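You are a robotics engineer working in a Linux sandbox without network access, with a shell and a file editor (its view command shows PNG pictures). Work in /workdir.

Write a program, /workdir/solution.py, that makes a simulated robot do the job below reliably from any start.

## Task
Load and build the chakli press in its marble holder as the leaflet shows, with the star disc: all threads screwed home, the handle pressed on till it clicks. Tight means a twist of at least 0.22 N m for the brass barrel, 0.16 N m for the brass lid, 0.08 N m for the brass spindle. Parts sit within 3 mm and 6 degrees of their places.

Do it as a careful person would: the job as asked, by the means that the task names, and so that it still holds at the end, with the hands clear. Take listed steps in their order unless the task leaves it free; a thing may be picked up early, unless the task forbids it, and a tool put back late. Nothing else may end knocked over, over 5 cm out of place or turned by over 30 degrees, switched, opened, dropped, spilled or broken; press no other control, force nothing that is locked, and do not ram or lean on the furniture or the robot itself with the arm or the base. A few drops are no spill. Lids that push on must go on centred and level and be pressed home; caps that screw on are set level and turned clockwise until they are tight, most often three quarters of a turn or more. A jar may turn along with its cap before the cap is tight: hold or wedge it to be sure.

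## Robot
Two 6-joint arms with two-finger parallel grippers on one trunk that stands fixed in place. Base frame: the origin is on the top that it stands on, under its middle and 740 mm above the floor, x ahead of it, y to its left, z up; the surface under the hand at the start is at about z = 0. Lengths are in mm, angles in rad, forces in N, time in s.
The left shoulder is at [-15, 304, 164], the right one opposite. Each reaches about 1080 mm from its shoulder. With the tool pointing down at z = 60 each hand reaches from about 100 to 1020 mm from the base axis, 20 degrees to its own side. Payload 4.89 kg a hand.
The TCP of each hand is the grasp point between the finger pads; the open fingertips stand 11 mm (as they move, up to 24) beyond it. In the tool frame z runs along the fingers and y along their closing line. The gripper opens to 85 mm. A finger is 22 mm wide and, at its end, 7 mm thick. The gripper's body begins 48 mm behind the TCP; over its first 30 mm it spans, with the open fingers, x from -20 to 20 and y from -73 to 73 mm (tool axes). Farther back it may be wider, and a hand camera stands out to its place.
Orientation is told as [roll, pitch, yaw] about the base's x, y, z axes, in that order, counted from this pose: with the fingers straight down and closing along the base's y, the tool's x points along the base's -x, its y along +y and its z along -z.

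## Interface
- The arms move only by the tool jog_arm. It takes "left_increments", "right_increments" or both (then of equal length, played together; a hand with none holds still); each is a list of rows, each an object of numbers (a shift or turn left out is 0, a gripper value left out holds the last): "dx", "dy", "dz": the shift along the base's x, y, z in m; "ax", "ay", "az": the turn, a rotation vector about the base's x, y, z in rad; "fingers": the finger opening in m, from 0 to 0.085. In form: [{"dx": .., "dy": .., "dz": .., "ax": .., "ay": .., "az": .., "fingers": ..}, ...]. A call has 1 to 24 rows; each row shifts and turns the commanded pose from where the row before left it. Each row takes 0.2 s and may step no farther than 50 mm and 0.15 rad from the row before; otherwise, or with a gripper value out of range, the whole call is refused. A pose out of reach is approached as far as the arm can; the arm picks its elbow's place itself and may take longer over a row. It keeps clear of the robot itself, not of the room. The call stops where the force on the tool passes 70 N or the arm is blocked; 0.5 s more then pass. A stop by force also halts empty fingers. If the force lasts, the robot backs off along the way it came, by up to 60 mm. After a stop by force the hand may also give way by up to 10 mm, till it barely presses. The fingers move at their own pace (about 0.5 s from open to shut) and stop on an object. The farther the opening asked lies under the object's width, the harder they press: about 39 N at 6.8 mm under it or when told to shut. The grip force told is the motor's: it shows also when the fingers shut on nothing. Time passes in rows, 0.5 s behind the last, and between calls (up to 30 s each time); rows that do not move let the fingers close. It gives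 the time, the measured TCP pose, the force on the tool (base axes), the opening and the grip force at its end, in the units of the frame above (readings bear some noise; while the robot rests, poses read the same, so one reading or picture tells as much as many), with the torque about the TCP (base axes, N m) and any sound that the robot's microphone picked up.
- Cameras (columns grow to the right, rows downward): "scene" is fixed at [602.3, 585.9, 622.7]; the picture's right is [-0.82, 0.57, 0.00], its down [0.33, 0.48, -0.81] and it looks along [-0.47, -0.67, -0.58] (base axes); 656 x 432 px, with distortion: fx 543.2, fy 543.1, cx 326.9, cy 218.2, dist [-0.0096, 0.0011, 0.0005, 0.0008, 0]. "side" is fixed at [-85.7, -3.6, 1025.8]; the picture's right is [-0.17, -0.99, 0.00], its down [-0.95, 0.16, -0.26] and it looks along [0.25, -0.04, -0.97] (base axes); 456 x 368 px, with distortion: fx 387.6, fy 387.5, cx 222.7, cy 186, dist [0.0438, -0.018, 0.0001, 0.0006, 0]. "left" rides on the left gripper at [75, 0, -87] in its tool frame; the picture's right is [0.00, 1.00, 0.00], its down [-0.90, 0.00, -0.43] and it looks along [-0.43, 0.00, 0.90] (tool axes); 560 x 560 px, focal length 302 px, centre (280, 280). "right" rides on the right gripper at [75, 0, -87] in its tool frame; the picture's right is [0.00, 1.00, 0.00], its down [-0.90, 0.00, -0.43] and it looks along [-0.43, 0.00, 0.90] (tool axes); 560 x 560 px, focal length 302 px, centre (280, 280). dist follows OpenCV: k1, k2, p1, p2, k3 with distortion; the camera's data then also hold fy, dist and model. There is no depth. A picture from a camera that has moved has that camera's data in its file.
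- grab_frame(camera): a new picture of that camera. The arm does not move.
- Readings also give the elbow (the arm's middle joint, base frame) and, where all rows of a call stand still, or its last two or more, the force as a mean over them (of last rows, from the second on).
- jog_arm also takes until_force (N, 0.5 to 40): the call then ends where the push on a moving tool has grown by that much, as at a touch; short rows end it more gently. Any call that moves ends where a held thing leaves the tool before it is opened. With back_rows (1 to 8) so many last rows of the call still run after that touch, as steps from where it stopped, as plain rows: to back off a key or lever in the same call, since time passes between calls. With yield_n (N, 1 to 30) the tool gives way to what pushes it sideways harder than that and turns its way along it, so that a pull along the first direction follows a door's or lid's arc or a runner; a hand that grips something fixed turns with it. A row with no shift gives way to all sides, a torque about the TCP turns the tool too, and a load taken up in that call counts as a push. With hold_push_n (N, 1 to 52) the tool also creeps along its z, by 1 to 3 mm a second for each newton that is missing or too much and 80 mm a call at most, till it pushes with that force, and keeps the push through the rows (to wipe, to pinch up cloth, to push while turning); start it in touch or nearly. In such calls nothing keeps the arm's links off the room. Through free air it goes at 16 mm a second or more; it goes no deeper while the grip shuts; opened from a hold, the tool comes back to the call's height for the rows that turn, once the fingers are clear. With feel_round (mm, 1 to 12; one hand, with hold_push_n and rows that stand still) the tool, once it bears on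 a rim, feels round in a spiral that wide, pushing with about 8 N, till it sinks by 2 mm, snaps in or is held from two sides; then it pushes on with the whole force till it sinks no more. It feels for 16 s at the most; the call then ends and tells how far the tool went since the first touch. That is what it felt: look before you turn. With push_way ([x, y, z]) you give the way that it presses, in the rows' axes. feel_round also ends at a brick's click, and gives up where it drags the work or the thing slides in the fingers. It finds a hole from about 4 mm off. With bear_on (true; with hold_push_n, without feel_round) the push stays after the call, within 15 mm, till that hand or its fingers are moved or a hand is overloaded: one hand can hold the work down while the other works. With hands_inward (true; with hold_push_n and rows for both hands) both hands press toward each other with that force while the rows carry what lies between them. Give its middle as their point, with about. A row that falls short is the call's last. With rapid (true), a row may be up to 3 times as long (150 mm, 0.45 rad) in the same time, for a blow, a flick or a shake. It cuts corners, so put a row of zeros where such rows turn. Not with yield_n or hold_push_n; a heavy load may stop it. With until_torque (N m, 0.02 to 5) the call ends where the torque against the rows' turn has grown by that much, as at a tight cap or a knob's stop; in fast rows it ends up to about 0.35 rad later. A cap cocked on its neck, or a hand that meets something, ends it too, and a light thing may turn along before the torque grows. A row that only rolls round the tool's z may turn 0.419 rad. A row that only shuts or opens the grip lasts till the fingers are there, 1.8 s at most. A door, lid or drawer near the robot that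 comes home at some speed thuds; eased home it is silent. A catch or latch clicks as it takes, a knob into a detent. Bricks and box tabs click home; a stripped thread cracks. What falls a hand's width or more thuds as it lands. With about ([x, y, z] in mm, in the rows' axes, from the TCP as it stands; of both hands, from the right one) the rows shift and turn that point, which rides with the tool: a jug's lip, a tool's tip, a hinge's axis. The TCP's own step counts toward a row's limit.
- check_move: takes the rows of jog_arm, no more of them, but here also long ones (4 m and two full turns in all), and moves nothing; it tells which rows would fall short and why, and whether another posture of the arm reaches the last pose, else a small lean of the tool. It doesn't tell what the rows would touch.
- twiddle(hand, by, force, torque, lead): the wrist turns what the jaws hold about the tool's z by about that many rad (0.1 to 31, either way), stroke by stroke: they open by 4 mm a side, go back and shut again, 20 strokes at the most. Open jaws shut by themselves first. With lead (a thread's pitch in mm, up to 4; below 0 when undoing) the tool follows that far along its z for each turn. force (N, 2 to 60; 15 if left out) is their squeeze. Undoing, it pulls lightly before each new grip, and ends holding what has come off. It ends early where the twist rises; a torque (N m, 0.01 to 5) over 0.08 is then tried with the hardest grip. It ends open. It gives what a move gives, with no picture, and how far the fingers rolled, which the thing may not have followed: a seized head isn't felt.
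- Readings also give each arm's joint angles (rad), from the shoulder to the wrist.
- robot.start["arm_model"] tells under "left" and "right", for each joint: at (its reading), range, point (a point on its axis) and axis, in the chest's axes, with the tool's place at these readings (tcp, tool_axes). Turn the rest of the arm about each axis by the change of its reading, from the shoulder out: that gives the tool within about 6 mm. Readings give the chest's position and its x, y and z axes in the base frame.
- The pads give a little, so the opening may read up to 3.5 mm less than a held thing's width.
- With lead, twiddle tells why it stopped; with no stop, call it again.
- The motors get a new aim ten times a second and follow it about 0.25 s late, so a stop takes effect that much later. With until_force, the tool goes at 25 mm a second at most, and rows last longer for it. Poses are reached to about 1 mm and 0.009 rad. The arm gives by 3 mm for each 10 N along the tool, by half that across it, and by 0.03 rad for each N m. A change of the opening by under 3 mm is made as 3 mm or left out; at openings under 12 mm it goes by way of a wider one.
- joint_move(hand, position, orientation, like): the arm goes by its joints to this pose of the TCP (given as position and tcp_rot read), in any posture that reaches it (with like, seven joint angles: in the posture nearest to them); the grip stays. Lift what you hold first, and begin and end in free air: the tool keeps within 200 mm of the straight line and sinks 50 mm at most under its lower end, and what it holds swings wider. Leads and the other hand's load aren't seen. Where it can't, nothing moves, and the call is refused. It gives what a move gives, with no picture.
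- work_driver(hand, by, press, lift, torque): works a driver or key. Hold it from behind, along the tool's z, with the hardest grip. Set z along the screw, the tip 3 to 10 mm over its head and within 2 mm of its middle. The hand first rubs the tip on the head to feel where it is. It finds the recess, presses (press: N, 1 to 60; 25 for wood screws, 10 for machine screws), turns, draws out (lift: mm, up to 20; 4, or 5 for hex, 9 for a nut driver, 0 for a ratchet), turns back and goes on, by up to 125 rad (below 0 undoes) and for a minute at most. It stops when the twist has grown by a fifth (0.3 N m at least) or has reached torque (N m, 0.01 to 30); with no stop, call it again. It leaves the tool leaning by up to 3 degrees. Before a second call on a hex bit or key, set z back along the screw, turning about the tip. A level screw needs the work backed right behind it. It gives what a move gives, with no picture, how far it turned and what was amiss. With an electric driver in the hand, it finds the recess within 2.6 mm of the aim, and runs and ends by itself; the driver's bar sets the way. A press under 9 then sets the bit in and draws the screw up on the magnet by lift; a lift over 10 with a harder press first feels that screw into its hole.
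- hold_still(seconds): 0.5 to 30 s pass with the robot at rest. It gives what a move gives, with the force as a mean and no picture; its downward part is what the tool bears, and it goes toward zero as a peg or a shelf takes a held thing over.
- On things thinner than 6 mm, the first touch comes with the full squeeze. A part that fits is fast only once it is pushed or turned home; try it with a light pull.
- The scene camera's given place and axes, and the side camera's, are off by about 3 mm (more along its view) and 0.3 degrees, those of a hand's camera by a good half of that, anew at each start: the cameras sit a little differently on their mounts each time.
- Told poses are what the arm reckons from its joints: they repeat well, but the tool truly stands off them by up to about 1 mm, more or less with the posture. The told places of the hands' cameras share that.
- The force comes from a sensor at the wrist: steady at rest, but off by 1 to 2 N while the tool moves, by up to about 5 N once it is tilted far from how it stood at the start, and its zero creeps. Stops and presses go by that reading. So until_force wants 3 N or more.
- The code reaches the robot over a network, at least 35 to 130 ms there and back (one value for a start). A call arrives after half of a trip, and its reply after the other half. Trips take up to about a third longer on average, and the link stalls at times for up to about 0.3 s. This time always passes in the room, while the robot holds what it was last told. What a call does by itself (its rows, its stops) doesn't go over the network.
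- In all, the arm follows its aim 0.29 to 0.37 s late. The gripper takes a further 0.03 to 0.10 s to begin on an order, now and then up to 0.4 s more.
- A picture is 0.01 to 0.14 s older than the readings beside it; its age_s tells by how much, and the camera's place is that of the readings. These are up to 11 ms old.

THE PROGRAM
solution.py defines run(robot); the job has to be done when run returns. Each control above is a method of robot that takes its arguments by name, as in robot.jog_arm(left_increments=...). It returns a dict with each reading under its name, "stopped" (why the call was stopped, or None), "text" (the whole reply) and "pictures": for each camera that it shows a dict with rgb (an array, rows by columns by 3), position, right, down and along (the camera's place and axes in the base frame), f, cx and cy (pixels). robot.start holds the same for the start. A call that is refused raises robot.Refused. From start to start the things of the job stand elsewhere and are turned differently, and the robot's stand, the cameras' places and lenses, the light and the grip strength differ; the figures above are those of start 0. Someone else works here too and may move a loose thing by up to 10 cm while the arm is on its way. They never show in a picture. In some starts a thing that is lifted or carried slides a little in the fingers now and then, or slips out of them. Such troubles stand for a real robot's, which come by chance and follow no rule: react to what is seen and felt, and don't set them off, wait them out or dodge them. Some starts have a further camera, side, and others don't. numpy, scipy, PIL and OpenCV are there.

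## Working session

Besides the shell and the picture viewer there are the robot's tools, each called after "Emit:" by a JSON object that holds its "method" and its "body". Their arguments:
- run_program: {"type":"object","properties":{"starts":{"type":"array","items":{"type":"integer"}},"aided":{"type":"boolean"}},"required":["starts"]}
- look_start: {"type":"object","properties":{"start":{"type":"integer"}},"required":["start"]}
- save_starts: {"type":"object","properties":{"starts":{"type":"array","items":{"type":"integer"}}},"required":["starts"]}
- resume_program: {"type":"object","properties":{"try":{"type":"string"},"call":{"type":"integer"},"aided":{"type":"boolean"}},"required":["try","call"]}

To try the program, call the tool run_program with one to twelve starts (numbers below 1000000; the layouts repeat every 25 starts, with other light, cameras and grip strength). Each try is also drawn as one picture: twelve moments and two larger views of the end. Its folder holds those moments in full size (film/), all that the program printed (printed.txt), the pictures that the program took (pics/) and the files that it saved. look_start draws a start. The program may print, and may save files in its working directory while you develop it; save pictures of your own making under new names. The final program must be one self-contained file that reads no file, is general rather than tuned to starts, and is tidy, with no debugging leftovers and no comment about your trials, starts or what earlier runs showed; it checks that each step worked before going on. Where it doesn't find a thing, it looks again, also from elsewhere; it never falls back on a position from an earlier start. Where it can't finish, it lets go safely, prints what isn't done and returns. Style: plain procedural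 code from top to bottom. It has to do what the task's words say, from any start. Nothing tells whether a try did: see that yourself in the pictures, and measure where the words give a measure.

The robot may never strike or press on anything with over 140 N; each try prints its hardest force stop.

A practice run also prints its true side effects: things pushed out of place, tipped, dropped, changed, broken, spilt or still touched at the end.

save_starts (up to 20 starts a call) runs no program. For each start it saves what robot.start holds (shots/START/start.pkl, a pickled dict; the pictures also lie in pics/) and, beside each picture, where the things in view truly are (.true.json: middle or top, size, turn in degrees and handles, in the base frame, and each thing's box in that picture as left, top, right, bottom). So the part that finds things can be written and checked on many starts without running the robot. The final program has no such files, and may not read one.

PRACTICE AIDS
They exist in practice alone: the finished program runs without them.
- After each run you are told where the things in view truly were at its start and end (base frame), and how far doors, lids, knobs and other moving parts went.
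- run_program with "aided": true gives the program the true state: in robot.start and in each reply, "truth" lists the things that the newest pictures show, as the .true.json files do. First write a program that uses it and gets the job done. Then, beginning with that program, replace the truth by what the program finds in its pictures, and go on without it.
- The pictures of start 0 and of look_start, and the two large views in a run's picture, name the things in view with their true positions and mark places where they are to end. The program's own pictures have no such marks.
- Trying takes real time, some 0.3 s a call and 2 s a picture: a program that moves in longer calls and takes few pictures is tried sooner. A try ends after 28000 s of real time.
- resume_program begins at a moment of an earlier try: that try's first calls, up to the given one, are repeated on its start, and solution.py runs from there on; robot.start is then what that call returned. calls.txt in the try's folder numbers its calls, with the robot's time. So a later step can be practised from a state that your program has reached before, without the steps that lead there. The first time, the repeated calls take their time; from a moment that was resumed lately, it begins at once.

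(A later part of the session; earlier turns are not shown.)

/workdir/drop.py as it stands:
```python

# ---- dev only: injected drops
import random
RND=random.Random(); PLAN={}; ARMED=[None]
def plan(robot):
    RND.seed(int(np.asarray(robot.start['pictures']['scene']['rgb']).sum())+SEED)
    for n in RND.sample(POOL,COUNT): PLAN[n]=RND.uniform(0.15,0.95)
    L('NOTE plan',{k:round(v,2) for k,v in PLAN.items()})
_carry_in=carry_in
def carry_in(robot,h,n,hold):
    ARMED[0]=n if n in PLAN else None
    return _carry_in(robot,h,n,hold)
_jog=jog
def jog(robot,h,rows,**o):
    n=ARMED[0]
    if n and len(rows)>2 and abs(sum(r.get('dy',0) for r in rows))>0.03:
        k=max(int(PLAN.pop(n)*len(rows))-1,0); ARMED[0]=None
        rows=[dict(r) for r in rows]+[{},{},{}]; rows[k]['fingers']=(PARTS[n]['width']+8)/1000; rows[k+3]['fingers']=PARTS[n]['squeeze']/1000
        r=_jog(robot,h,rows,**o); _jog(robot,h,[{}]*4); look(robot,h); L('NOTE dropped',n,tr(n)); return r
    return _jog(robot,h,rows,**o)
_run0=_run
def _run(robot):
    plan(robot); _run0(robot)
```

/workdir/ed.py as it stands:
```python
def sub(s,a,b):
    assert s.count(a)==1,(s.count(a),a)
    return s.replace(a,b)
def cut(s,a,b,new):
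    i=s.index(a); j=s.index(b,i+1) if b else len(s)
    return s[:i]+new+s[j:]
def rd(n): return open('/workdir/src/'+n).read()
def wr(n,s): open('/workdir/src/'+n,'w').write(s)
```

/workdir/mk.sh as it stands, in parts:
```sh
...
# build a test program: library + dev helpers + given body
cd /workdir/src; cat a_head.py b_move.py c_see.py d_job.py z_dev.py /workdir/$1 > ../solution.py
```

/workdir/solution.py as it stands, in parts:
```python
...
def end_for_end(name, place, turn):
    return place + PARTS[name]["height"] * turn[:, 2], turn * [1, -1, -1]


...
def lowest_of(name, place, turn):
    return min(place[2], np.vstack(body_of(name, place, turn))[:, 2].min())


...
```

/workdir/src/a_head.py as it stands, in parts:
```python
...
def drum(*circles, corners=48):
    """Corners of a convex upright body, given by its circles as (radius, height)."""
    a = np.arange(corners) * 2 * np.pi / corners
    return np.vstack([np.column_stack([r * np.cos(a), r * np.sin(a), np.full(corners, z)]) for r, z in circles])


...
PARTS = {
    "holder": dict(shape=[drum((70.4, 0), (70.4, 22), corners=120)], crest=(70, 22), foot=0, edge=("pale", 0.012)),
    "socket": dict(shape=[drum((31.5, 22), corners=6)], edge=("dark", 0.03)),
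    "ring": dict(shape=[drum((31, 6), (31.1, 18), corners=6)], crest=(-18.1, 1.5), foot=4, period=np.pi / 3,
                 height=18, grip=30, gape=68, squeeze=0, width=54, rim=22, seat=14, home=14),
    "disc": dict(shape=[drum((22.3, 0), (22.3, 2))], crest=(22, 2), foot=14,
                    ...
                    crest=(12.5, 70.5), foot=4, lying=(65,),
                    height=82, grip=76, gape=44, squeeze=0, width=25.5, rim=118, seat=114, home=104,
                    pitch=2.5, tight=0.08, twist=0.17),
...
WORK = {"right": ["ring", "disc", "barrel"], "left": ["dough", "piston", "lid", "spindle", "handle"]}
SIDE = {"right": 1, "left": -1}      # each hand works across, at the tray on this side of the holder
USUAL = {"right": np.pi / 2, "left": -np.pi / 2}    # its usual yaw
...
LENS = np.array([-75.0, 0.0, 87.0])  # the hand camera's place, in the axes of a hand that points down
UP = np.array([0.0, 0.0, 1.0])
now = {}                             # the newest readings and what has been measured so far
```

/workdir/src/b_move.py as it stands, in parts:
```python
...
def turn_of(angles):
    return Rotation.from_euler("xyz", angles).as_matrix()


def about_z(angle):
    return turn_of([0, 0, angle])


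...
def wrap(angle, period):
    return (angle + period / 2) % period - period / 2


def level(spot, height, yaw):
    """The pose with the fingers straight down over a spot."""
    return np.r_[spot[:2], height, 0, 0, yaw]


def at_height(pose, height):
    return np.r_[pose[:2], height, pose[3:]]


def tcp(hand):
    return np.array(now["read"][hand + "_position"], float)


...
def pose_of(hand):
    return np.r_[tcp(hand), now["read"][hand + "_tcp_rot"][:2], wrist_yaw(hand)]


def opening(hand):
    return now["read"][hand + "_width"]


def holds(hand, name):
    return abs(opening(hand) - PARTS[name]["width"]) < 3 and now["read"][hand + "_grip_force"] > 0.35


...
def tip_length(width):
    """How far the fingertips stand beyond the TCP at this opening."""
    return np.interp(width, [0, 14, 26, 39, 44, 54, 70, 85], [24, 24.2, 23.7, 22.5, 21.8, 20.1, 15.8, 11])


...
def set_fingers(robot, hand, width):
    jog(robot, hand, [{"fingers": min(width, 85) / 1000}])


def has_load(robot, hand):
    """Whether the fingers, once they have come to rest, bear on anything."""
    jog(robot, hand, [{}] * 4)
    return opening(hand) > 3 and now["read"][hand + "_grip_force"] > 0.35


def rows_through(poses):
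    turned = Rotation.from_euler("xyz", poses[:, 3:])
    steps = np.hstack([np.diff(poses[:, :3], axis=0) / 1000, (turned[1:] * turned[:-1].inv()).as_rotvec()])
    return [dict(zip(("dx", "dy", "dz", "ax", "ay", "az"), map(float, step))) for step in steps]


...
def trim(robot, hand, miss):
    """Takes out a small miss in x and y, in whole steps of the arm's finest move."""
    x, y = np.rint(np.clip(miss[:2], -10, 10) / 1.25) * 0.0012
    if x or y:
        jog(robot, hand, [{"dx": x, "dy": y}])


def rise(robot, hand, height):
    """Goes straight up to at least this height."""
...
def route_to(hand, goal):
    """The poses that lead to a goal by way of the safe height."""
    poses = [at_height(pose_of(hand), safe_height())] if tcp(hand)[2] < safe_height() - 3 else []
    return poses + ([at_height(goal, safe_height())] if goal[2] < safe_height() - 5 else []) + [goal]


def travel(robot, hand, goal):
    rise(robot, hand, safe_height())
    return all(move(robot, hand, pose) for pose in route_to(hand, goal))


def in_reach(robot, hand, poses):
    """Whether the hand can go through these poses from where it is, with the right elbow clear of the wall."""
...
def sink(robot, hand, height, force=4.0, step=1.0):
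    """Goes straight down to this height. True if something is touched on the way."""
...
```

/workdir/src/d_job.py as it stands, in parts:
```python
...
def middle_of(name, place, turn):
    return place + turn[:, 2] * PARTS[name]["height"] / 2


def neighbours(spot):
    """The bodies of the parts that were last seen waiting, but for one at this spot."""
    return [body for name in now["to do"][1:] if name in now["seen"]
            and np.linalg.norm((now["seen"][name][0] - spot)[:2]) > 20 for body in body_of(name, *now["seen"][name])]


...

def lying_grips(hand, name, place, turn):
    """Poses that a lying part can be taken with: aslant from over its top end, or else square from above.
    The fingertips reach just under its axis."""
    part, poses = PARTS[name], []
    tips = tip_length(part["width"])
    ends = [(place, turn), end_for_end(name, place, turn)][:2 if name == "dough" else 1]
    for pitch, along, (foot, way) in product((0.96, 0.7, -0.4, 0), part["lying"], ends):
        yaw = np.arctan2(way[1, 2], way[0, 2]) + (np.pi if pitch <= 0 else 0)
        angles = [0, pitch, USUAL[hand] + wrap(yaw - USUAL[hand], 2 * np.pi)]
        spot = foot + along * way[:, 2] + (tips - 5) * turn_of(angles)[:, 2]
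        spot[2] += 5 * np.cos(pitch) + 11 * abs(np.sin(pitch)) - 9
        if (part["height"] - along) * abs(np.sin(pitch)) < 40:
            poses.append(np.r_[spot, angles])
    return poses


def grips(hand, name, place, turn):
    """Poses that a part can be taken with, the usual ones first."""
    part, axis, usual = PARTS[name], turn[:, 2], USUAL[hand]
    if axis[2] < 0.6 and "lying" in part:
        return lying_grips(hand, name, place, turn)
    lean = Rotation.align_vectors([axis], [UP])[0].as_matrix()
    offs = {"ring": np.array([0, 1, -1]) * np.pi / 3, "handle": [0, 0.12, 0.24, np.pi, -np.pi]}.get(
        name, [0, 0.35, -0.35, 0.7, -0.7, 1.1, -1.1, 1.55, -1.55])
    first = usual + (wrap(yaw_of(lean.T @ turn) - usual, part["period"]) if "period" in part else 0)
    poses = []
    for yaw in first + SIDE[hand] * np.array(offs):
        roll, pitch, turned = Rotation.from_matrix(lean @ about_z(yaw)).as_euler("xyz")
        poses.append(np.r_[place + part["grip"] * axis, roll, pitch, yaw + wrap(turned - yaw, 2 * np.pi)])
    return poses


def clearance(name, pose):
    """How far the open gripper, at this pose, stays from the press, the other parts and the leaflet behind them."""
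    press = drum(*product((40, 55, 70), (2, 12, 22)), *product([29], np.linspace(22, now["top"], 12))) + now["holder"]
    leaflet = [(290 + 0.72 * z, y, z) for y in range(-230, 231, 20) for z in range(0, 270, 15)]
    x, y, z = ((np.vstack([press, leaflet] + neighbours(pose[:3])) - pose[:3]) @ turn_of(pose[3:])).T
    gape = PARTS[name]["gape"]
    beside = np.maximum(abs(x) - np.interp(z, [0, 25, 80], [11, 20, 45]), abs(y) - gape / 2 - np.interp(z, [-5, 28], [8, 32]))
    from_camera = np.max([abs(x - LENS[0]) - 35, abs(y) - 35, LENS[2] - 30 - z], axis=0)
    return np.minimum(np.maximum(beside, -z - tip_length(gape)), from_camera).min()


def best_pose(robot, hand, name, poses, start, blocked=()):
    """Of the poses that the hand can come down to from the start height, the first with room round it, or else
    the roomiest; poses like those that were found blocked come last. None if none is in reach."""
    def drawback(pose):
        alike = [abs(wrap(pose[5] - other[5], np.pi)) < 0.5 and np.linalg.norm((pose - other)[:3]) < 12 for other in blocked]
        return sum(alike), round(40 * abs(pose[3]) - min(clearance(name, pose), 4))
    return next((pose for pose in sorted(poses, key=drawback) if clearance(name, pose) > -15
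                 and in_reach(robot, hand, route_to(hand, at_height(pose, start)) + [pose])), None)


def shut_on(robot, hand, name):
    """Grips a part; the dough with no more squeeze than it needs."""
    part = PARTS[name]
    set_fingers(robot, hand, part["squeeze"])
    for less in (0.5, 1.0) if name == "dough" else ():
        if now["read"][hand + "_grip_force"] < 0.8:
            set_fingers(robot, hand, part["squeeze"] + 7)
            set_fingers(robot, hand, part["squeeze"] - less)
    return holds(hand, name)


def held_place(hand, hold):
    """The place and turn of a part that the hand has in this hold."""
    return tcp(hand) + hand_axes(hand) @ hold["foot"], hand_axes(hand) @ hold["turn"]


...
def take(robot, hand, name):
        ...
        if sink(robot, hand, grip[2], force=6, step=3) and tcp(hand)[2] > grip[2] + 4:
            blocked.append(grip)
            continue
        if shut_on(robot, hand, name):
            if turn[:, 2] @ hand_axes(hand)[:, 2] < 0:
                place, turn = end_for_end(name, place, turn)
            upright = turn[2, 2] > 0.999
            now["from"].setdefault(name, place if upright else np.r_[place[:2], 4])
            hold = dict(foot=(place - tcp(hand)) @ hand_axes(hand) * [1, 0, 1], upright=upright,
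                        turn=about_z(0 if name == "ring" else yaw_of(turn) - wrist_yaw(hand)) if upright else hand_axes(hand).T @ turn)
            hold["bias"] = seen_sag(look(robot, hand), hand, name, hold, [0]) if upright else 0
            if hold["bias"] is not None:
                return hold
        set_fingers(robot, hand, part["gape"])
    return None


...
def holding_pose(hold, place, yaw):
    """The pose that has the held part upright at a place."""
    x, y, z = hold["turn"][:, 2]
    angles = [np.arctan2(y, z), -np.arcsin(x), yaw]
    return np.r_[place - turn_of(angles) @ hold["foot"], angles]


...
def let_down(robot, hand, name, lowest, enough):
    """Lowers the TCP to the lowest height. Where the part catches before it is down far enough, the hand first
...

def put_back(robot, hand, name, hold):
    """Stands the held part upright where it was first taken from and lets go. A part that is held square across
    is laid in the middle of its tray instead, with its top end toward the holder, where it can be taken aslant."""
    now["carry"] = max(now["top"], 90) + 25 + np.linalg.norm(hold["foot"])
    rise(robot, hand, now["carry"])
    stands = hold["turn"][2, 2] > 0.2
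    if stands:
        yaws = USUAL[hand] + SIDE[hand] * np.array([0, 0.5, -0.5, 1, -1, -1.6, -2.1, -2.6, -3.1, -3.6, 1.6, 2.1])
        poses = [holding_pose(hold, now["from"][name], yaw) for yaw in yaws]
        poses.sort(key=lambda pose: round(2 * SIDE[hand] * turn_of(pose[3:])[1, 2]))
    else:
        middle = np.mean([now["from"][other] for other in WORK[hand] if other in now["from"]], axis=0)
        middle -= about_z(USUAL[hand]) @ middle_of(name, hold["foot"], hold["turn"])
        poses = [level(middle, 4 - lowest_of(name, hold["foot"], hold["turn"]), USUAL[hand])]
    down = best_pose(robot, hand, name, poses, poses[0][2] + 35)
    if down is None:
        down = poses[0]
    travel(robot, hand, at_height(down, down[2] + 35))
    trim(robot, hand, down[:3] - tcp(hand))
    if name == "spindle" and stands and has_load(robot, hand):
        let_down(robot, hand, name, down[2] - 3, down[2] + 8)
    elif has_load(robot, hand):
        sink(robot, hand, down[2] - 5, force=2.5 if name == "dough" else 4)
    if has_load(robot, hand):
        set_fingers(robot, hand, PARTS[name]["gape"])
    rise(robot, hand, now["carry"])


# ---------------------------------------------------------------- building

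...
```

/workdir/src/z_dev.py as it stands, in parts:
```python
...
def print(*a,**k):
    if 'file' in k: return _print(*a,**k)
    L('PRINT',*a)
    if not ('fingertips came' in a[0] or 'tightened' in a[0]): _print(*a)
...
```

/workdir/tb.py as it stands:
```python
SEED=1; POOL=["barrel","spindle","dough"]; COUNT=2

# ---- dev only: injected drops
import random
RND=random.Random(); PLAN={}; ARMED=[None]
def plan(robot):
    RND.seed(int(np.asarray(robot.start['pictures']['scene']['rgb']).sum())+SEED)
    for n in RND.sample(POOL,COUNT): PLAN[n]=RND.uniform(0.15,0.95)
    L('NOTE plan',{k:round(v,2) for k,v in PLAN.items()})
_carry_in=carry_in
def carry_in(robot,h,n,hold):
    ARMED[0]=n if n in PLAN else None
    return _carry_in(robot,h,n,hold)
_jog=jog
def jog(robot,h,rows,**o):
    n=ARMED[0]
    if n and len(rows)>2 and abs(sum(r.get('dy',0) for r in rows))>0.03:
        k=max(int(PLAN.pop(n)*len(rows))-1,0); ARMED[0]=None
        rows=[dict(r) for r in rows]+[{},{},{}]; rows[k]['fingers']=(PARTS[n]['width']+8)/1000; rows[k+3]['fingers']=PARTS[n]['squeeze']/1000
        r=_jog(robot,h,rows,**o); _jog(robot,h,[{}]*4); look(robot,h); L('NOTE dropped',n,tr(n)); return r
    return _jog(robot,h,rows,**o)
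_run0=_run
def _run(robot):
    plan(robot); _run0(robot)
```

Emit:
{"method": "run_program", "body": {"starts": [53,54,55,56,57,58], "aided": true}}

```text
start 53: the program ran to its end; ended at 642 s after 483 calls; force stops 0; side effects: none; picture: runs/037_start53/film.png
truly, at the start (base frame, mm): marble holder middle [139.0, 5.0, 11.0], turned -84.0 degrees; brass ring middle [172.0, 270.0, 13.0], turned -91.0 degrees; star disc middle [62.0, 230.0, 15.0], turned -91.0 degrees; chilled dough log middle [214.0, -189.0, 32.0], turned -96.0 degrees; brass piston middle [137.0, -181.0, 16.0], turned -96.0 degrees; brass barrel middle [170.0, 183.0, 47.0], turned -91.0 degrees; brass lid middle [124.0, -270.0, 16.0], turned -96.0 degrees; brass spindle middle [203.0, -282.0, 45.0], turned -96.0 degrees; wooden handle middle [54.0, -220.0, 13.0], turned -96.0 degrees; press leaflet middle [393.0, 0.0, 133.0], turned -93.0 degrees; spindle tray middle [134.0, -229.0, 13.0], turned -96.0 degrees
truly, at the end (base frame, mm): marble holder middle [140.0, 5.0, 11.0], turned -84.0 degrees; brass ring middle [140.0, 5.0, 23.0], turned -86.0 degrees; star disc middle [140.0, 5.0, 18.0], turned -95.0 degrees; chilled dough log middle [140.0, 5.0, 47.0], turned -100.0 degrees; brass piston middle [140.0, 4.0, 87.0], turned -100.0 degrees; brass barrel middle [140.0, 5.0, 61.0], turned -103.0 degrees; brass lid middle [140.0, 5.0, 106.0], turned -138.0 degrees; brass spindle middle [136.0, -105.0, 11.0], turned -173.0 degrees; wooden handle middle [54.0, -221.0, 13.0], turned -96.0 degrees; spindle tray middle [134.0, -229.0, 13.0], turned -96.0 degrees; press leaflet middle [393.0, 0.0, 133.0], turned -93.0 degrees; ribbon disc middle [36.0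, 176.0, 15.0], turned -91.0 degrees; disc tray middle [109.0, 229.0, 7.0], turned -91.0 degrees; sev disc middle [39.0, 286.0, 15.0], turned -91.0 degrees
Stopped at the spindle: it could not be found or gripped. Not done: spindle, handle.

start 54: the program ran to its end; ended at 792 s after 560 calls; force stops 0; side effects: none; picture: runs/037_start54/film.png
truly, at the start (base frame, mm): marble holder middle [150.0, -6.0, 11.0], turned -91.0 degrees; brass ring middle [180.0, 269.0, 13.0], turned -90.0 degrees; star disc middle [71.0, 227.0, 15.0], turned -90.0 degrees; chilled dough log middle [210.0, -179.0, 32.0], turned -94.0 degrees; brass piston middle [133.0, -174.0, 16.0], turned -94.0 degrees; brass barrel middle [180.0, 182.0, 47.0], turned -90.0 degrees; brass lid middle [124.0, -263.0, 16.0], turned -94.0 degrees; brass spindle middle [204.0, -272.0, 45.0], turned -94.0 degrees; wooden handle middle [52.0, -216.0, 13.0], turned -94.0 degrees; press leaflet middle [411.0, 31.0, 133.0], turned -86.0 degrees
truly, at the end (base frame, mm): marble holder middle [150.0, -5.0, 11.0], turned -91.0 degrees; brass ring middle [150.0, -5.0, 23.0], turned -93.0 degrees; star disc middle [149.0, -6.0, 18.0], turned -93.0 degrees; chilled dough log middle [150.0, -5.0, 47.0], turned -107.0 degrees; brass piston middle [149.0, -6.0, 87.0], turned -98.0 degrees; brass barrel middle [150.0, -5.0, 61.0], turned -102.0 degrees; brass lid middle [150.0, -5.0, 106.0], turned -128.0 degrees; brass spindle middle [168.0, -221.0, 14.0], turned -173.0 degrees; wooden handle middle [52.0, -216.0, 13.0], turned -94.0 degrees; spindle tray middle [132.0, -221.0, 13.0], turned -94.0 degrees; press leaflet middle [447.0, 30.0, 133.0], turned -93.0 degrees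; ribbon disc middle [46.0, 172.0, 15.0], turned -90.0 degrees
Stopped at the spindle: it could not be set in its place. Not done: spindle, handle.

start 55: the program ran to its end; ended at 910 s after 601 calls; force stops 0; side effects: none; picture: runs/037_start55/film.png
truly, at the start (base frame, mm): marble holder middle [174.0, -14.0, 11.0], turned -111.0 degrees; brass ring middle [235.0, 267.0, 13.0], turned -86.0 degrees; star disc middle [130.0, 217.0, 15.0], turned -86.0 degrees; chilled dough log middle [238.0, -172.0, 32.0], turned -85.0 degrees; brass piston middle [161.0, -178.0, 16.0], turned -85.0 degrees; brass barrel middle [242.0, 180.0, 47.0], turned -86.0 degrees; brass lid middle [165.0, -268.0, 16.0], turned -85.0 degrees; brass spindle middle [245.0, -265.0, 45.0], turned -85.0 degrees; wooden handle middle [87.0, -232.0, 13.0], turned -85.0 degrees; press leaflet middle [480.0, -27.0, 133.0], turned -95.0 degrees; spindle tray middle [167.0, -226.0, 13.0], turned -85.0 degrees
truly, at the end (base frame, mm): marble holder middle [175.0, -14.0, 11.0], turned -112.0 degrees; brass ring middle [176.0, -14.0, 23.0], turned -113.0 degrees; star disc middle [176.0, -14.0, 18.0], turned -86.0 degrees; chilled dough log middle [177.0, -14.0, 47.0], turned 101.0 degrees; brass piston middle [176.0, -14.0, 87.0], turned -83.0 degrees; brass barrel middle [176.0, -14.0, 61.0], turned -94.0 degrees; brass lid middle [176.0, -14.0, 106.0], turned -53.0 degrees; brass spindle middle [176.0, -14.0, 145.0], turned 104.0 degrees; wooden handle middle [176.0, -14.0, 183.0], turned -114.0 degrees; ribbon disc middle [109.0, 160.0, 15.0], turned -86.0 degrees; spindle tray middle [167.0, -226.0, 13.0], turned -85.0 degrees; press leaflet middle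 [480.0, -27.0, 133.0], turned -95.0 degrees; disc tray middle [176.0, 220.0, 7.0], turned -86.0 degrees; sev disc middle [101.0, 270.0, 15.0], turned -86.0 degrees
The press is loaded and built.

start 56: the program ran to its end; ended at 906 s after 618 calls; force stops 0; side effects: none; picture: runs/037_start56/film.png
truly, at the start (base frame, mm): marble holder middle [146.0, 22.0, 11.0], turned -73.0 degrees; brass ring middle [169.0, 289.0, 13.0], turned -88.0 degrees; star disc middle [62.0, 243.0, 15.0], turned -88.0 degrees; chilled dough log middle [177.0, -167.0, 32.0], turned -80.0 degrees; brass piston middle [102.0, -181.0, 16.0], turned -80.0 degrees; brass barrel middle [172.0, 202.0, 47.0], turned -88.0 degrees; brass lid middle [114.0, -270.0, 16.0], turned -80.0 degrees; brass spindle middle [194.0, -259.0, 45.0], turned -80.0 degrees; wooden handle middle [33.0, -241.0, 13.0], turned -80.0 degrees; press leaflet middle [437.0, -6.0, 133.0], turned -99.0 degrees; spindle tray middle [112.0, -227.0, 13.0], turned -80.0 degrees
truly, at the end (base frame, mm): marble holder middle [145.0, 22.0, 11.0], turned -73.0 degrees; brass ring middle [145.0, 21.0, 23.0], turned -74.0 degrees; star disc middle [146.0, 21.0, 18.0], turned -93.0 degrees; chilled dough log middle [145.0, 21.0, 47.0], turned -76.0 degrees; brass piston middle [145.0, 21.0, 87.0], turned -77.0 degrees; brass barrel middle [145.0, 21.0, 61.0], turned -99.0 degrees; brass lid middle [145.0, 21.0, 106.0], turned -41.0 degrees; brass spindle middle [145.0, 21.0, 145.0], turned -137.0 degrees; wooden handle middle [145.0, 21.0, 183.0], turned -72.0 degrees; ribbon disc middle [39.0, 188.0, 15.0], turned -88.0 degrees; press leaflet middle [437.0, -6.0, 133.0], turned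 -99.0 degrees; disc tray middle [109.0, 245.0, 7.0], turned -88.0 degrees; spindle tray middle [112.0, -227.0, 13.0], turned -80.0 degrees; sev disc middle [35.0, 298.0, 15.0], turned -88.0 degrees
The press is loaded and built.

start 57: the program ran to its end; ended at 853 s after 580 calls; force stops 0; side effects: none; picture: runs/037_start57/film.png
truly, at the start (base frame, mm): marble holder middle [146.0, 2.0, 11.0], turned -89.0 degrees; brass ring middle [172.0, 279.0, 13.0], turned -94.0 degrees; star disc middle [61.0, 244.0, 15.0], turned -94.0 degrees; chilled dough log middle [202.0, -170.0, 32.0], turned -78.0 degrees; brass piston middle [127.0, -186.0, 16.0], turned -78.0 degrees; brass barrel middle [167.0, 193.0, 47.0], turned -94.0 degrees; brass lid middle [143.0, -275.0, 16.0], turned -78.0 degrees; brass spindle middle [222.0, -261.0, 45.0], turned -78.0 degrees; wooden handle middle [61.0, -249.0, 13.0], turned -78.0 degrees; press leaflet middle [406.0, 23.0, 133.0], turned -93.0 degrees; spindle tray middle [139.0, -232.0, 13.0], turned -78.0 degrees
truly, at the end (base frame, mm): marble holder middle [141.0, 2.0, 11.0], turned -88.0 degrees; brass ring middle [141.0, 3.0, 23.0], turned -89.0 degrees; star disc middle [141.0, 3.0, 18.0], turned -89.0 degrees; chilled dough log middle [141.0, 3.0, 47.0], turned -78.0 degrees; brass piston middle [142.0, 3.0, 87.0], turned -75.0 degrees; brass barrel middle [141.0, 3.0, 61.0], turned -82.0 degrees; brass lid middle [141.0, 3.0, 106.0], turned -36.0 degrees; brass spindle middle [141.0, 3.0, 145.0], turned 113.0 degrees; wooden handle middle [141.0, 3.0, 183.0], turned -89.0 degrees; press leaflet middle [423.0, 20.0, 133.0], turned -96.0 degrees; ribbon disc middle [33.0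, 191.0, 15.0], turned -94.0 degrees; spindle tray middle [139.0, -232.0, 13.0], turned -78.0 degrees; disc tray middle [108.0, 241.0, 7.0], turned -94.0 degrees; sev disc middle [39.0, 301.0, 15.0], turned -94.0 degrees
The press is loaded and built.

start 58: the program ran to its end; ended at 804 s after 525 calls; force stops 0; side effects: none; picture: runs/037_start58/film.png
truly, at the start (base frame, mm): marble holder middle [152.0, -25.0, 11.0], turned -94.0 degrees; brass ring middle [180.0, 269.0, 13.0], turned -90.0 degrees; star disc middle [71.0, 227.0, 15.0], turned -90.0 degrees; chilled dough log middle [188.0, -169.0, 32.0], turned -84.0 degrees; brass piston middle [111.0, -177.0, 16.0], turned -84.0 degrees; brass barrel middle [180.0, 182.0, 47.0], turned -90.0 degrees; brass lid middle [117.0, -267.0, 16.0], turned -84.0 degrees; brass spindle middle [197.0, -262.0, 45.0], turned -84.0 degrees; wooden handle middle [38.0, -232.0, 13.0], turned -84.0 degrees; press leaflet middle [402.0, 3.0, 133.0], turned -96.0 degrees; spindle tray middle [118.0, -224.0, 13.0], turned -84.0 degrees
truly, at the end (base frame, mm): marble holder middle [153.0, -25.0, 11.0], turned -95.0 degrees; brass ring middle [153.0, -25.0, 23.0], turned -97.0 degrees; star disc middle [153.0, -26.0, 18.0], turned -93.0 degrees; chilled dough log middle [153.0, -26.0, 47.0], turned -78.0 degrees; brass piston middle [153.0, -26.0, 87.0], turned -82.0 degrees; brass barrel middle [153.0, -25.0, 61.0], turned 117.0 degrees; brass lid middle [153.0, -25.0, 106.0], turned -42.0 degrees; brass spindle middle [153.0, -25.0, 145.0], turned -82.0 degrees; wooden handle middle [153.0, -25.0, 183.0], turned -95.0 degrees; press leaflet middle [402.0, 3.0, 133.0], turned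 -96.0 degrees; spindle tray middle [118.0, -224.0, 13.0], turned -84.0 degrees; ribbon disc middle [46.0, 172.0, 15.0], turned -90.0 degrees; disc tray middle [118.0, 228.0, 7.0], turned -90.0 degrees; sev disc middle [46.0, 282.0, 15.0], turned -90.0 degrees
The press is loaded and built.
```

```bash
cd /workdir && cat > rec.sh <<'E'
#!/bin/bash
# recovery story of a run: from each drop or loss to the next step
for d in /workdir/runs/$1; do echo "--- $(basename $d)"; awk '/NOTE dropped|left the tool/{on=1} /=====/{on=0} on' $d/log.txt | grep -E "dropped|left the tool|find_part|best_pose|take |put_back|FAILED|sink True|set_in|MOVED|PRESS|Stopped|start_thread False" | sed -E 's/ r\[[^]]*\]//; s/ F\[[^]]*\] T\[[^]]*\]//; s/the commanded.*//; s/array//g; s/ +/ /g; s/clear .*//; s/\.0([],])/\1/g; s/yaw [-0-9.]+ //' | cut -c1-${3:-150} | head -${2:-14}; done
E
chmod +x rec.sh; ./rec.sh '037_start5[34]' 30
```

```text
--- 037_start53
[196] NOTE dropped dough ([200, -168, 32], -101, 0, [4, 60])
[210] find_part dough [200.6, -168.6, 32] TRUE ([200, -168, 32], -101, 0, [4, 60])
[219] take dough (([ 1.15, 0. , -64.49]), 1.567) p[200.3, -167.9, 68.5] w35.9 g0.9 TRUE (([ 0.36, 0.88, -64.49]), 0)
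[230] set_in False foot [140.16 3.41 62.91] axis [139.96 4.53] [139.96 4.53]
[240] set_in True foot [140.32 4.01 63.41] axis [139.77 4.45] [139.77 4.45]
[381] NOTE dropped spindle ([136, -105, 11], -173, 83, [-9, 30])
[394] find_part spindle [136.4, -105.7, 11] axis [-0.76 0.63 0.16] tilt 81 TRUE ([136, -105, 11], -173, 83, [-9, 30])
[396] best_pose [118.05 -90.65 29.55 0. 0. -0.69] 
[400] sink True to 29.6 p[118.4, -90.3, 44] w44.5 g0.2
[412] find_part spindle [136.6, -105.7, 11.6] axis [-0.76 0.63 0.17] tilt 80 TRUE ([136, -105, 11], -173, 83, [-9, 30])
[416] best_pose [118.39 -90.65 30.42 0. 0. -0.69] 
[420] sink True to 30.4 p[118.8, -91, 44.2] w44.7 g0.4
[432] find_part spindle [136.5, -105.5, 11.6] axis [-0.76 0.63 0.16] tilt 81 TRUE ([136, -105, 11], -173, 83, [-9, 30])
[436] best_pose [118.21 -90.51 30.19 0. 0. -0.69] 
[441] sink True to 30.2 p[118.6, -90.1, 44.2] w44.7 g0.1
[453] find_part spindle [136.4, -105.4, 11.2] axis [-0.76 0.63 0.16] tilt 81 TRUE ([136, -105, 11], -173, 83, [-9, 30])
[457] best_pose [118.08 -90.38 29.84 0. 0. -0.69] 
[461] sink True to 29.8 p[117.9, -90.9, 43.9] w44.7 g0.0
[473] find_part spindle [136.4, -105.6, 10.8] axis [-0.77 0.62 0.16] tilt 81 TRUE ([136, -105, 11], -173, 83, [-9, 30])
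[477] best_pose [118.06 -90.61 29.26 0. 0. -0.68] 
[481] sink True to 29.3 p[118, -90.7, 43.9] w44.7 g0.5
[481] take spindle None p[118, -90.7, 43.9] w44.7 g0.5 TRUE (([ 23.05, 0.08, -73.85]), 83)
[483] PRINT Stopped at the spindle: it could not be found or gripped. Not done: spindle, handle.
--- 037_start54
[189] NOTE dropped dough ([201, -214, 23], -172, 90, [0, 46])
[203] find_part dough [200, -213.9, 23.1] axis [-0.14 0.99 -0.02] tilt 91 TRUE ([201, -214, 23], -172, 90, [0, 46])
[205] best_pose [ 198.6 -204.08 39.39 0. -0.4 -1.43] 
[212] take dough (([ 29.72, 0. , -29.36]), 3.048) p[198.6, -203.3, 39.3] w36.0 g1.1 TRUE (([ 3.71, -0.08, -47.19]), 90)
[217] best_pose NOTE None 
[220] !!MOVED press leaflet [411, 31, 133] -86.0 -> [435, 32, 133] -91.0 0 [0, 265]
[222] !!MOVED press leaflet [435, 32, 133] -91.0 -> [443, 31, 133] -92.0 0 [0, 265]
[223] !!MOVED press leaflet [443, 31, 133] -92.0 -> [447, 30, 133] -93.0 0 [0, 265]
[223] sink True to 37.4 p[216.9, -164.8, 42.9] w36.0 g1.3
[226] put_back NOTE dough ([209, -179, 32], -108, 180, [4, 60])
[239] find_part dough [207.9, -178.5, 32] TRUE ([209, -179, 32], -108, 180, [4, 60])
[246] jog 1 {'fingers': 0.0355} p[208, -179.3, 67] w36.9 g0.0 the held thing left the tool; 
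[251] take dough (([ -0.97, -0. , -63.6 ]), 1.564) p[208, -179.3, 67.6] w35.1 g1.5 TRUE (([ -0.4 , 0.86, -63.6 ]), 180)
[261] sink True to 127.9 p[148.4, -5.4, 127.3] w35.1 g1.5
[261] set_in True foot [148.71 -4.43 63.7 ] axis [148.4 -4.66] [148.4 -4.66]
[396] NOTE dropped spindle ([173, -182, 15], -146, 83, [-8, 38])
[410] find_part spindle [171.7, -182, 15.1] axis [-0.41 0.9 0.15] tilt 81 TRUE ([173, -182, 15], -146, 83, [-8, 38])
[411] best_pose [ 161.81 -160.39 33.52 0. 0. -1.14] 
[418] take spindle (([ 63.09, 0. , -25.36]), 2.906) p[162, -161.4, 33.8] w25.2 g30.6 TRUE (([ 22.79, 0.61, -59.92]), 83)
[426] sink True to 30.0 p[167.4, -198.9, 33.7] w25.2 g30.0
[429] put_back NOTE spindle ([168, -222, 14], -172, 83, [-9, 38])
[441] find_part spindle [166.3, -222.2, 15] axis [-0.01 0.99 0.15] tilt 81 TRUE ([168, -222, 14], -172, 83, [-9, 38])
[443] best_pose [ 165.96 -198.46 33.35 0. 0. -1.56] 
[451] take spindle (([ 64. , -0. , -24.36]), 2.151) p[166.1, -198.7, 33.1] w25.2 g30.7 TRUE (([ 23.31, 0.59, -60.1 ]), 83)
[459] sink True to 29.0 p[166.8, -198, 33] w25.2 g31.2
[462] put_back NOTE spindle ([167, -221, 14], -173, 83, [-9, 38])
[474] find_part spindle [165.7, -221.2, 14.5] axis [-0. 0.99 0.15] tilt 81 TRUE ([167, -221, 14], -173, 83, [-9, 38])
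[476] best_pose [ 165.62 -197.51 32.91 0. 0. -1.57] 
[482] take spindle (([ 64.25, -0. , -24.13]), 2.895) p[165.8, -197.5, 32.4] w25.2 g31.0 TRUE (([ 24.5 , 0.08, -59.4 ]), 83)
[490] sink True to 28.8 p[166.7, -197.3, 32.6] w25.2 g30.7
```

```bash
cd /workdir && ./rec.sh '037_start5[5-8]' 40 130 | grep -v find_part
```

```text
--- 037_start55
[192] NOTE dropped dough ([267, -157, 29], -74, 75, [-1, 59])
[207] best_pose [ 251.4 -162.56 43.76 0. 0.96 -2.8 ] 
[213] take dough (([-21.94, 0. , -39.16]), -0.211) p[251.2, -162.7, 43.6] w36.1 g1.0 TRUE (([ 2.33, 0.07, -50.13]), 75)
[215] jog 7 {'dz': 0.0186} p[251.2, -162.4, 85.3] w36.1 g1.3 the held thing left the tool; 
[217] best_pose [ 222.18 -172.11 45.75 -0.01 -0.89 0.03] 
[225] sink True to 40.7 p[222.7, -172.2, 43] w36.1 g0.2
[228] put_back NOTE dough ([244, -172, 32], 103, 180, [4, 60])
[249] jog 1 {'fingers': 0.0355} p[245.6, -172.6, 68.6] w36.3 g3.1 the held thing left the tool; 
[250] take dough (([ -1.26, -0. , -64.6 ]), 1.576) p[245.6, -172.6, 68.6] w36.3 g3.1 TRUE (([ -0.68, 0.58, -64.6 ]), 180)
[260] set_in True foot [175.3 -12.74 62.5 ] axis [175.36 -12.95] [175.36 -12.95]
[405] NOTE dropped spindle ([212, -157, 20], -37, 74, [-6, 46])
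[419] best_pose [ 207.79 -134.22 42.61 0. 0. -1.35] 
[424] take spindle (([ 61.98, -0. , -33.79]), 2.803) p[207.8, -134.4, 42.7] w25.3 g36.7 TRUE (([ 23.19, -0.01, -63.7 ]), 75)
[434] best_pose [ 247.09 -250.64 73.15 0.01 1.27 1.53] 
[437] move FAILED [ 247.09 -250.64 108.15 0.01 1.27 1.53] p[249.6, -251.2, 171.4] w25.3 g35.7
[440] PRESS hardest press of base, trunk or arm so far: 36 N
[442] PRESS hardest press of base, trunk or arm so far: 80 N
[442] sink True to 70.2 p[248, -251.4, 118.9] w25.3 g35.4
[445] PRESS hardest press of base, trunk or arm so far: 82 N
[448] put_back NOTE spindle ([246, -265, 45], 107, 0, [4, 86])
[469] take spindle (([ -0.32, -0. , -75.2 ]), 1.576) p[246.5, -264.8, 79.2] w25.3 g35.3 TRUE (([ 0.37, -0.67, -75.2 ]), 1)
[470] jog 7 {'dz': 0.0191} p[246.4, -264.3, 154.8] w0.0 g21.7 the held thing left the tool; 
[492] take spindle (([ -0.42, -0. , -76.5 ]), 1.574) p[246.1, -264.4, 80.5] w25.3 g35.2 TRUE (([ -0.54, -0.28, -76.5 ]), 1)
[501] sink True to 188.0 p[175, -14.3, 190.8] w24.9 g35.7
[504] set_in True foot [175.04 -13.5 113.5 ] axis [175.06 -13.44] [175.06 -13.44]
[552] sink True to 206.5 p[175.4, -13.8, 210.1] w0.0 g19.1
--- 037_start56
[193] NOTE dropped dough ([155, -96, 28], -73, 0, [0, 56])
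[230] take dough (([ 0.97, 0. , -63.89]), 1.572) p[94.4, -86.9, 63.9] w36.1 g1.1 TRUE (([ 1.32, -0.26, -63.89]), 0)
[240] sink True to 127.8 p[144.8, 23.1, 127.6] w36.1 g1.1
[240] set_in True foot [145.12 22.45 63.7 ] axis [144.41 22.59] [144.41 22.59]
[380] NOTE dropped spindle ([164, -191, 15], -1, 83, [-5, 35])
[397] best_pose [ 146.32 -165.01 36.82 0. -0.4 -1.02] 
[403] take spindle (([ 55.52, -0. , -53.25]), 3.003) p[146, -164.6, 36.6] w25.5 g41.5 TRUE (([ 21.13, 0.02, -73.56]), 83)
[409] PRESS hardest press of base, trunk or arm so far: 179 N
[409] move FAILED [ 192.84 -243.08 114.35 0.01 1.01 1.53] p[198.5, -246.8, 144.4] w25.1 g40.9
[412] sink True to 76.4 p[196.8, -245.2, 145.9] w25.1 g40.5
[418] put_back NOTE spindle ([174, -240, 27], 20, 112, [-6, 59])
[434] best_pose [ 152.94 -218.08 36.1 0. -0.4 -0.82] 
[440] take spindle (([ 64.43, -0. , -19.26]), 1.633) p[153.5, -218.3, 36.3] w25.5 g41.3 TRUE (([ 23.83, 0.12, -61.24]), 112)
[448] sink True to 30.1 p[145.8, -196.4, 37.1] w25.1 g40.7
[451] put_back NOTE spindle ([145, -222, 15], 8, 83, [-8, 38])
[465] best_pose [ 143.36 -191.57 36.83 0. -0.4 -1.57] 
[471] take spindle (([ 54.85, -0. , -53.18]), 2.886) p[143.2, -191.7, 36.8] w25.1 g40.9 TRUE (([ 18.87, 0.57, -73.9 ]), 83)
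[478] move FAILED [ 192.94 -242.79 113.75 0.01 1.01 1.53] p[197, -242.5, 139.4] w25.1 g40.8
[481] sink True to 75.7 p[198.7, -244, 140.5] w25.1 g41.1
[487] put_back NOTE spindle ([204, -263, 67], -138, 0, [26, 108])
[508] take spindle (([ 0.43, 0. , -75.22]), 1.571) p[201.6, -263.1, 102.4] w25.5 g40.7 TRUE (([ 0.08, 1.44, -76.4 ]), 2)
[517] sink True to 186.7 p[144.8, 21.6, 191.7] w25.1 g40.5
[520] set_in True foot [144.92 22.34 115.58] axis [144.22 21.35] [144.22 21.35]
[567] sink True to 206.5 p[144.8, 21.2, 210.6] w0.0 g32.7
--- 037_start57
[109] NOTE dropped barrel ([159, 221, 26], 178, 90, [0, 53])
[125] best_pose [160.78 245.98 42.75 0. 0.7 1.52] 
[131] take barrel (([-41.83, -0. , -53.11]), 0.182) p[159.6, 245.5, 42.7] w44.0 g30.9 TRUE (([ -8.02, 0.1 , -71.09]), 90)
[134] best_pose [174.57 180.72 69.96 0.01 -0.89 2.07] 
[139] sink True to 65.0 p[175.2, 180.7, 71.2] w44.0 g30.6
[142] put_back NOTE barrel ([166, 197, 47], -72, 0, [4, 89])
[161] take barrel (([ 0.08, 0. , -75.7 ]), -1.567) p[167, 197.8, 79.7] w45.0 g30.6 TRUE (([ -1.57, 0.06, -75.21]), 0)
[171] sink True to 98.2 p[146.1, 2.3, 101] w45.0 g31.0
[174] set_in True foot [145.98 1.17 25.3 ] axis [146.69 1.97] [146.69 1.97]
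[208] sink True to 123.3 p[146.1, 1.9, 126.6] w36.0 g0.2
[410] NOTE dropped spindle ([185, -155, 20], -31, 74, [-6, 46])
[424] best_pose [ 178.96 -132.69 43.5 0. 0. -1.27] 
[429] take spindle (([ 61.62, 0. , -33.55]), -3.003) p[178.6, -133.4, 43.3] w25.1 g30.0 TRUE (([ 22.6 , -0.22, -64.23]), 74)
[439] best_pose [ 222.63 -245.63 72.74 -0.01 1.27 1.53] 
[442] PRESS hardest press of base, trunk or arm so far: 44 N
[442] move FAILED [ 222.63 -245.63 107.74 -0.01 1.27 1.53] p[226, -245.6, 174.8] w25.1 g30.6
[446] !!MOVED press leaflet [406, 23, 133] -93.0 -> [413, 22, 133] -95.0 0 [0, 265]
[447] !!MOVED marble holder [146, 2, 11] -90.0 -> [142, 2, 11] -88.0 0 [0, 22]
[447] !!MOVED brass ring [145, 2, 24] -90.0 -> [141, 2, 26] -88.0 7 [14, 38]
[447] !!MOVED star disc [145, 2, 19] -90.0 -> [141, 2, 21] -88.0 7 [17, 25]
[447] !!MOVED chilled dough log [144, 2, 48] -79.0 -> [138, 2, 50] -77.0 7 [19, 80]
[447] !!MOVED brass piston [142, 1, 88] -77.0 -> [134, 2, 90] -75.0 7 [75, 104]
[447] !!MOVED brass barrel [143, 1, 63] -83.0 -> [136, 2, 64] -82.0 7 [19, 109]
[447] !!MOVED brass lid [141, 1, 107] -37.0 -> [131, 1, 109] -36.0 7 [92, 125]
[447] !!MOVED press leaflet [413, 22, 133] -95.0 -> [423, 20, 133] -96.0 0 [0, 265]
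[447] PRESS hardest press of base, trunk or arm so far: 73 N
[447] sink True to 69.7 p[214.6, -244.5, 112.9] w25.1 g30.7
[448] !!MOVED brass ring [141, 2, 26] -88.0 -> [140, 2, 24] -89.0 2 [14, 34]
[448] !!MOVED star disc [141, 2, 21] -88.0 -> [140, 2, 19] -89.0 2 [17, 21]
[448] !!MOVED chilled dough log [138, 2, 50] -77.0 -> [140, 1, 48] -77.0 2 [19, 76]
[448] !!MOVED brass piston [134, 2, 90] -75.0 -> [139, 1, 88] -75.0 2 [75, 100]
[448] !!MOVED brass barrel [136, 2, 64] -82.0 -> [139, 1, 62] -82.0 2 [19, 105]
[448] !!MOVED brass lid [131, 1, 109] -36.0 -> [138, 1, 107] -36.0 2 [94, 120]
[453] !!MOVED brass piston [139, 1, 88] -75.0 -> [142, 2, 87] -75.0 0 [75, 99]
[453] !!MOVED brass lid [138, 1, 107] -36.0 -> [141, 2, 106] -36.0 0 [94, 118]
[453] put_back NOTE spindle ([222, -260, 45], 106, 0, [4, 86])
--- 037_start58
[108] NOTE dropped barrel ([167, 92, 22], -1, 90, [-4, 49])
[122] best_pose [167.67 83.09 38.54 0. 0.7 -1.57] 
[128] take barrel (([-29.28, 0. , -45.72]), 0.17) p[167.5, 83, 39] w43.9 g40.9 TRUE (([ 3.3 , -0.38, -61.95]), 90)
[131] best_pose [187.81 170.02 56.2 -0. -0.85 2.07] 
[138] sink True to 51.2 p[188, 170.5, 60.3] w43.9 g41.1
[141] put_back NOTE barrel ([181, 184, 47], 130, 0, [4, 89])
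[159] take barrel (([ 0.28, 0. , -75.3 ]), -1.567) p[181.7, 184.4, 79.3] w44.9 g40.7 TRUE (([ -1.33, -0.24, -74.8 ]), 0)
[168] sink True to 97.8 p[152.5, -24.5, 100.1] w44.9 g40.2
[171] set_in True foot [152.27 -25.8 24.5 ] axis [152.86 -24.73] [152.86 -24.73]
[205] sink True to 123.3 p[152.6, -24.5, 127.1] w35.6 g0.1
[246] NOTE dropped dough ([181, -154, 32], -80, 0, [4, 60])
[267] take dough (([ -0.32, -0. , -63.7 ]), 1.571) p[182.3, -153.9, 67.7] w36.1 g0.8 TRUE (([ 0.1 , -0.41, -63.7 ]), 0)
[277] set_in True foot [152.79 -24.92 64.1 ] axis [152.75 -24.63] [152.75 -24.63]
```

```bash
cd /workdir && python3 - <<'E'
import re,glob,numpy as np
held=[];empty=[]
for f in sorted(glob.glob('runs/03[347]*/log.txt')):
    t=open(f).read()
    if '===== dough' not in t: continue
    seg=t.split('===== dough')[1].split('=====')[0]
    g=[(float(w),float(x)) for l in seg.split('\n') if re.search('take dough|follow_slide|sink (True|False) to 1',l) for w,x in re.findall(r'w([\d.]+) g([\d.]+)',l)]
    held.append(f"{g[0][0]}:"+'/'.join(str(x) for w,x in g[:5]))
    empty+=[float(x) for l in t.split('\n') if 'sink False' in l for w,x in re.findall(r'w([\d.]+) g([\d.]+)',l) if float(x)<3 and abs(float(w)-36)>1]
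print('  '.join(held)); e=np.array(empty); print(len(e),e.mean(),np.percentile(e,[50,90,99,100]))
E
```

```text
35.2:1.5/1.6/1.2/1.2  35.9:1.6/1.2/1.4/1.2  35.6:1.2/1.3/1.3/1.2  36.0:1.3/1.6/0.9/1.3  35.8:1.0/0.9/0.7/1.1  35.6:1.7/0.8/1.4/0.7  35.6:2.0/1.4/1.8/1.5  35.6:1.3/1.3/1.0/1.2  35.6:1.5/1.2/0.8/1.3  35.7:0.9/0.8/1.1/1.2  36.0:0.8/0.7/1.0/1.3  35.6:2.0/1.0/1.8/1.1  36.0:1.3/0.6/1.4/1.7  35.9:1.3/1.2/1.3/1.8  36.0:0.9/0.9/1.4/1.3  35.9:1.6/0.0/0.9/0.9/0.1  36.0:1.3/0.1/1.1/1.5/1.4  36.1:1.4/0.0/1.0/3.1/0.5  35.7:0.9/0.0/1.1/1.3/1.0  35.6:0.8/0.6/1.4/0.3/0.8  35.6:1.3/0.0/0.8/0.7/0.9
176 0.055681818181818186 [0.1 0.1 0.2 0.2]
```

```bash
cd /workdir && python3 - <<'E'
from ed import *
s=rd('b_move.py')
s=sub(s,'''    return abs(opening(hand) - PARTS[name]["width"]) < 3 and now["read"][hand + "_grip_force"] > 0.35
''','''    return abs(opening(hand) - PARTS[name]["width"]) < 3
''')
s=cut(s,"def has_load(","def rows_through(",'''def grip_force(robot, hand):
    """The mean grip force once the fingers have come to rest; 0 if they have shut on nothing."""
    forces = []
    for _ in range(3):
        jog(robot, hand, [{}])
        forces.append(now["read"][hand + "_grip_force"])
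    return np.mean(forces) if opening(hand) > 3 else 0


def has_load(robot, hand):
    return grip_force(robot, hand) > 0.35


''')
wr('b_move.py',s)
s=rd('d_job.py')
s=cut(s,"def lying_grips(","def grips(",'''def lying_grips(hand, name, place, turn, pitches=(0.96, 0.7, 0)):
    """Poses that a lying part can be taken with: aslant from over its top end where there is room for that,
    or else square from above. The fingertips reach just under its axis."""
    part, poses = PARTS[name], []
    ends = [(place, turn), end_for_end(name, place, turn)][:2 if name == "dough" else 1]
    for pitch, along, (foot, way) in product(pitches, part["lying"], ends):
        yaw = np.arctan2(way[1, 2], way[0, 2]) + (0 if pitch else np.pi)
        angles = [0, pitch, USUAL[hand] + wrap(yaw - USUAL[hand], 2 * np.pi)]
        spot = foot + along * way[:, 2] + (tip_length(part["width"]) - 5) * turn_of(angles)[:, 2]
        pose = np.r_[spot + (5 * np.cos(pitch) + 11 * np.sin(pitch) - 9) * UP, angles]
        if pitch == 0 or (along > part["height"] / 2 - 5 and clearance(name, pose) > 3):
            poses.append(pose)
    return poses


''')
s=cut(s,"def clearance(","def shut_on(",'''def clearance(name, pose):
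    """How far the open gripper, its camera and the wrist stay, at this pose, from the press, the other parts
    and the leaflet behind them."""
    press = drum(*product((40, 55, 70), (2, 12, 22)), *product([29], np.linspace(22, now["top"], 12))) + now["holder"]
    leaflet = [(290 + 0.72 * z, y, z) for y in range(-230, 231, 20) for z in range(0, 270, 15)]
    x, y, z = ((np.vstack([press, leaflet] + neighbours(pose[:3])) - pose[:3]) @ turn_of(pose[3:])).T
    gape = PARTS[name]["gape"]
    from_gripper = np.max([abs(x) - np.interp(z, [0, 25, 80], [11, 20, 45]),
                           abs(y) - gape / 2 - np.interp(z, [-5, 28], [8, 32]), -z - tip_length(gape)], axis=0)
    from_camera = np.max([abs(x - LENS[0]) - 35, abs(y) - 35, LENS[2] - 30 - z], axis=0)
    from_wrist = np.maximum(np.hypot(x, y) - 145, 215 - z)
    return np.min([from_gripper, from_camera, from_wrist])


def best_pose(robot, hand, name, poses, start, blocked=()):
    """Of the poses that the hand can come down to from the start height, the first with room round it, or else
    the roomiest; poses like those that were found blocked come last. None if none is in reach."""
    def drawback(pose):
        alike = [abs(wrap(pose[5] - other[5], np.pi)) < 0.5 and np.linalg.norm((pose - other)[:3]) < 12 for other in blocked]
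        return sum(alike), round(40 * abs(pose[3]) - min(clearance(name, pose), 3))
    return next((pose for pose in sorted(poses, key=drawback) if clearance(name, pose) > (0 if abs(pose[4]) > 0.5 else -15)
                 and in_reach(robot, hand, route_to(hand, at_height(pose, start)) + [pose])), None)


''')
s=cut(s,"def shut_on(","def held_place(",'''def shut_on(robot, hand, name):
    """Grips a part; the dough with no more squeeze than it needs."""
    part = PARTS[name]
    set_fingers(robot, hand, part["squeeze"])
    if name != "dough":
        return holds(hand, name)
    for less in (0.5, 1.0):
        if grip_force(robot, hand) > 0.7:
            return True
        set_fingers(robot, hand, part["squeeze"] + 7)
        set_fingers(robot, hand, part["squeeze"] - less)
    return has_load(robot, hand)


''')
s=sub(s,'''upright=upright,
''','''upright=upright, taken=pose_of(hand),
''')
s=cut(s,"def put_back(","# ---------------------------------------------------------------- building",'''def laying_pose(robot, hand, name, hold):
    """The pose that lays a part, held square across, in the middle of its tray so that it can be taken aslant."""
    middle = np.mean([now["from"][other] for other in WORK[hand] if other in now["from"]], axis=0)
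    for yaw in USUAL[hand] + SIDE[hand] * np.array([0, 0.5, -0.5, -1, -1.5, -2, -2.5, -3, 1, 1.5, 2]):
        pose = level(middle - about_z(yaw) @ middle_of(name, hold["foot"], hold["turn"]),
                     4 - lowest_of(name, hold["foot"], hold["turn"]), yaw)
        aslant = lying_grips(hand, name, pose[:3] + about_z(yaw) @ hold["foot"], about_z(yaw) @ hold["turn"], (0.96, 0.7))
        if best_pose(robot, hand, name, aslant, 80) is not None and best_pose(robot, hand, name, [pose], 80) is not None:
            return pose
    return None


def put_back(robot, hand, name, hold):
    """Stands the held part upright where it was first taken from, or lays it ready for that, and lets go."""
    now["carry"] = max(now["top"], 90) + 25 + np.linalg.norm(hold["foot"])
    rise(robot, hand, now["carry"])
    stands = hold["turn"][2, 2] > 0.5
    if stands:
        yaws = USUAL[hand] + SIDE[hand] * np.array([0, 0.5, -0.5, 1, -1, 1.5, -1.5, 2, -2, -2.5, -3, -3.5])
        poses = [holding_pose(hold, now["from"][name], yaw) for yaw in yaws]
        down = best_pose(robot, hand, name, poses, poses[0][2] + 35)
    else:
        down = laying_pose(robot, hand, name, hold)
    if down is None or not travel(robot, hand, at_height(down, down[2] + 35)):
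        down, stands = hold["taken"], False
        travel(robot, hand, at_height(down, down[2] + 35))
    trim(robot, hand, down[:3] - tcp(hand))
    if name == "spindle" and stands and has_load(robot, hand):
        let_down(robot, hand, name, down[2] - 3, down[2] + 8)
    elif has_load(robot, hand):
        sink(robot, hand, down[2] - 5, force=2.5 if name == "dough" else 4)
    if has_load(robot, hand):
        set_fingers(robot, hand, PARTS[name]["gape"])
    rise(robot, hand, now["carry"])


''')
wr('d_job.py',s)
s=rd('a_head.py')
s=sub(s,"gape=44, squeeze=0, width=25.5","gape=38, squeeze=0, width=25.5")
wr('a_head.py',s)
E
(echo 'SEED=2; POOL=["barrel","spindle","dough"]; COUNT=3'; cat drop.py) > tb.py; ./mk.sh tb.py; python3 -c "import ast;ast.parse(open('solution.py').read())"
```

```text
(no output)
```

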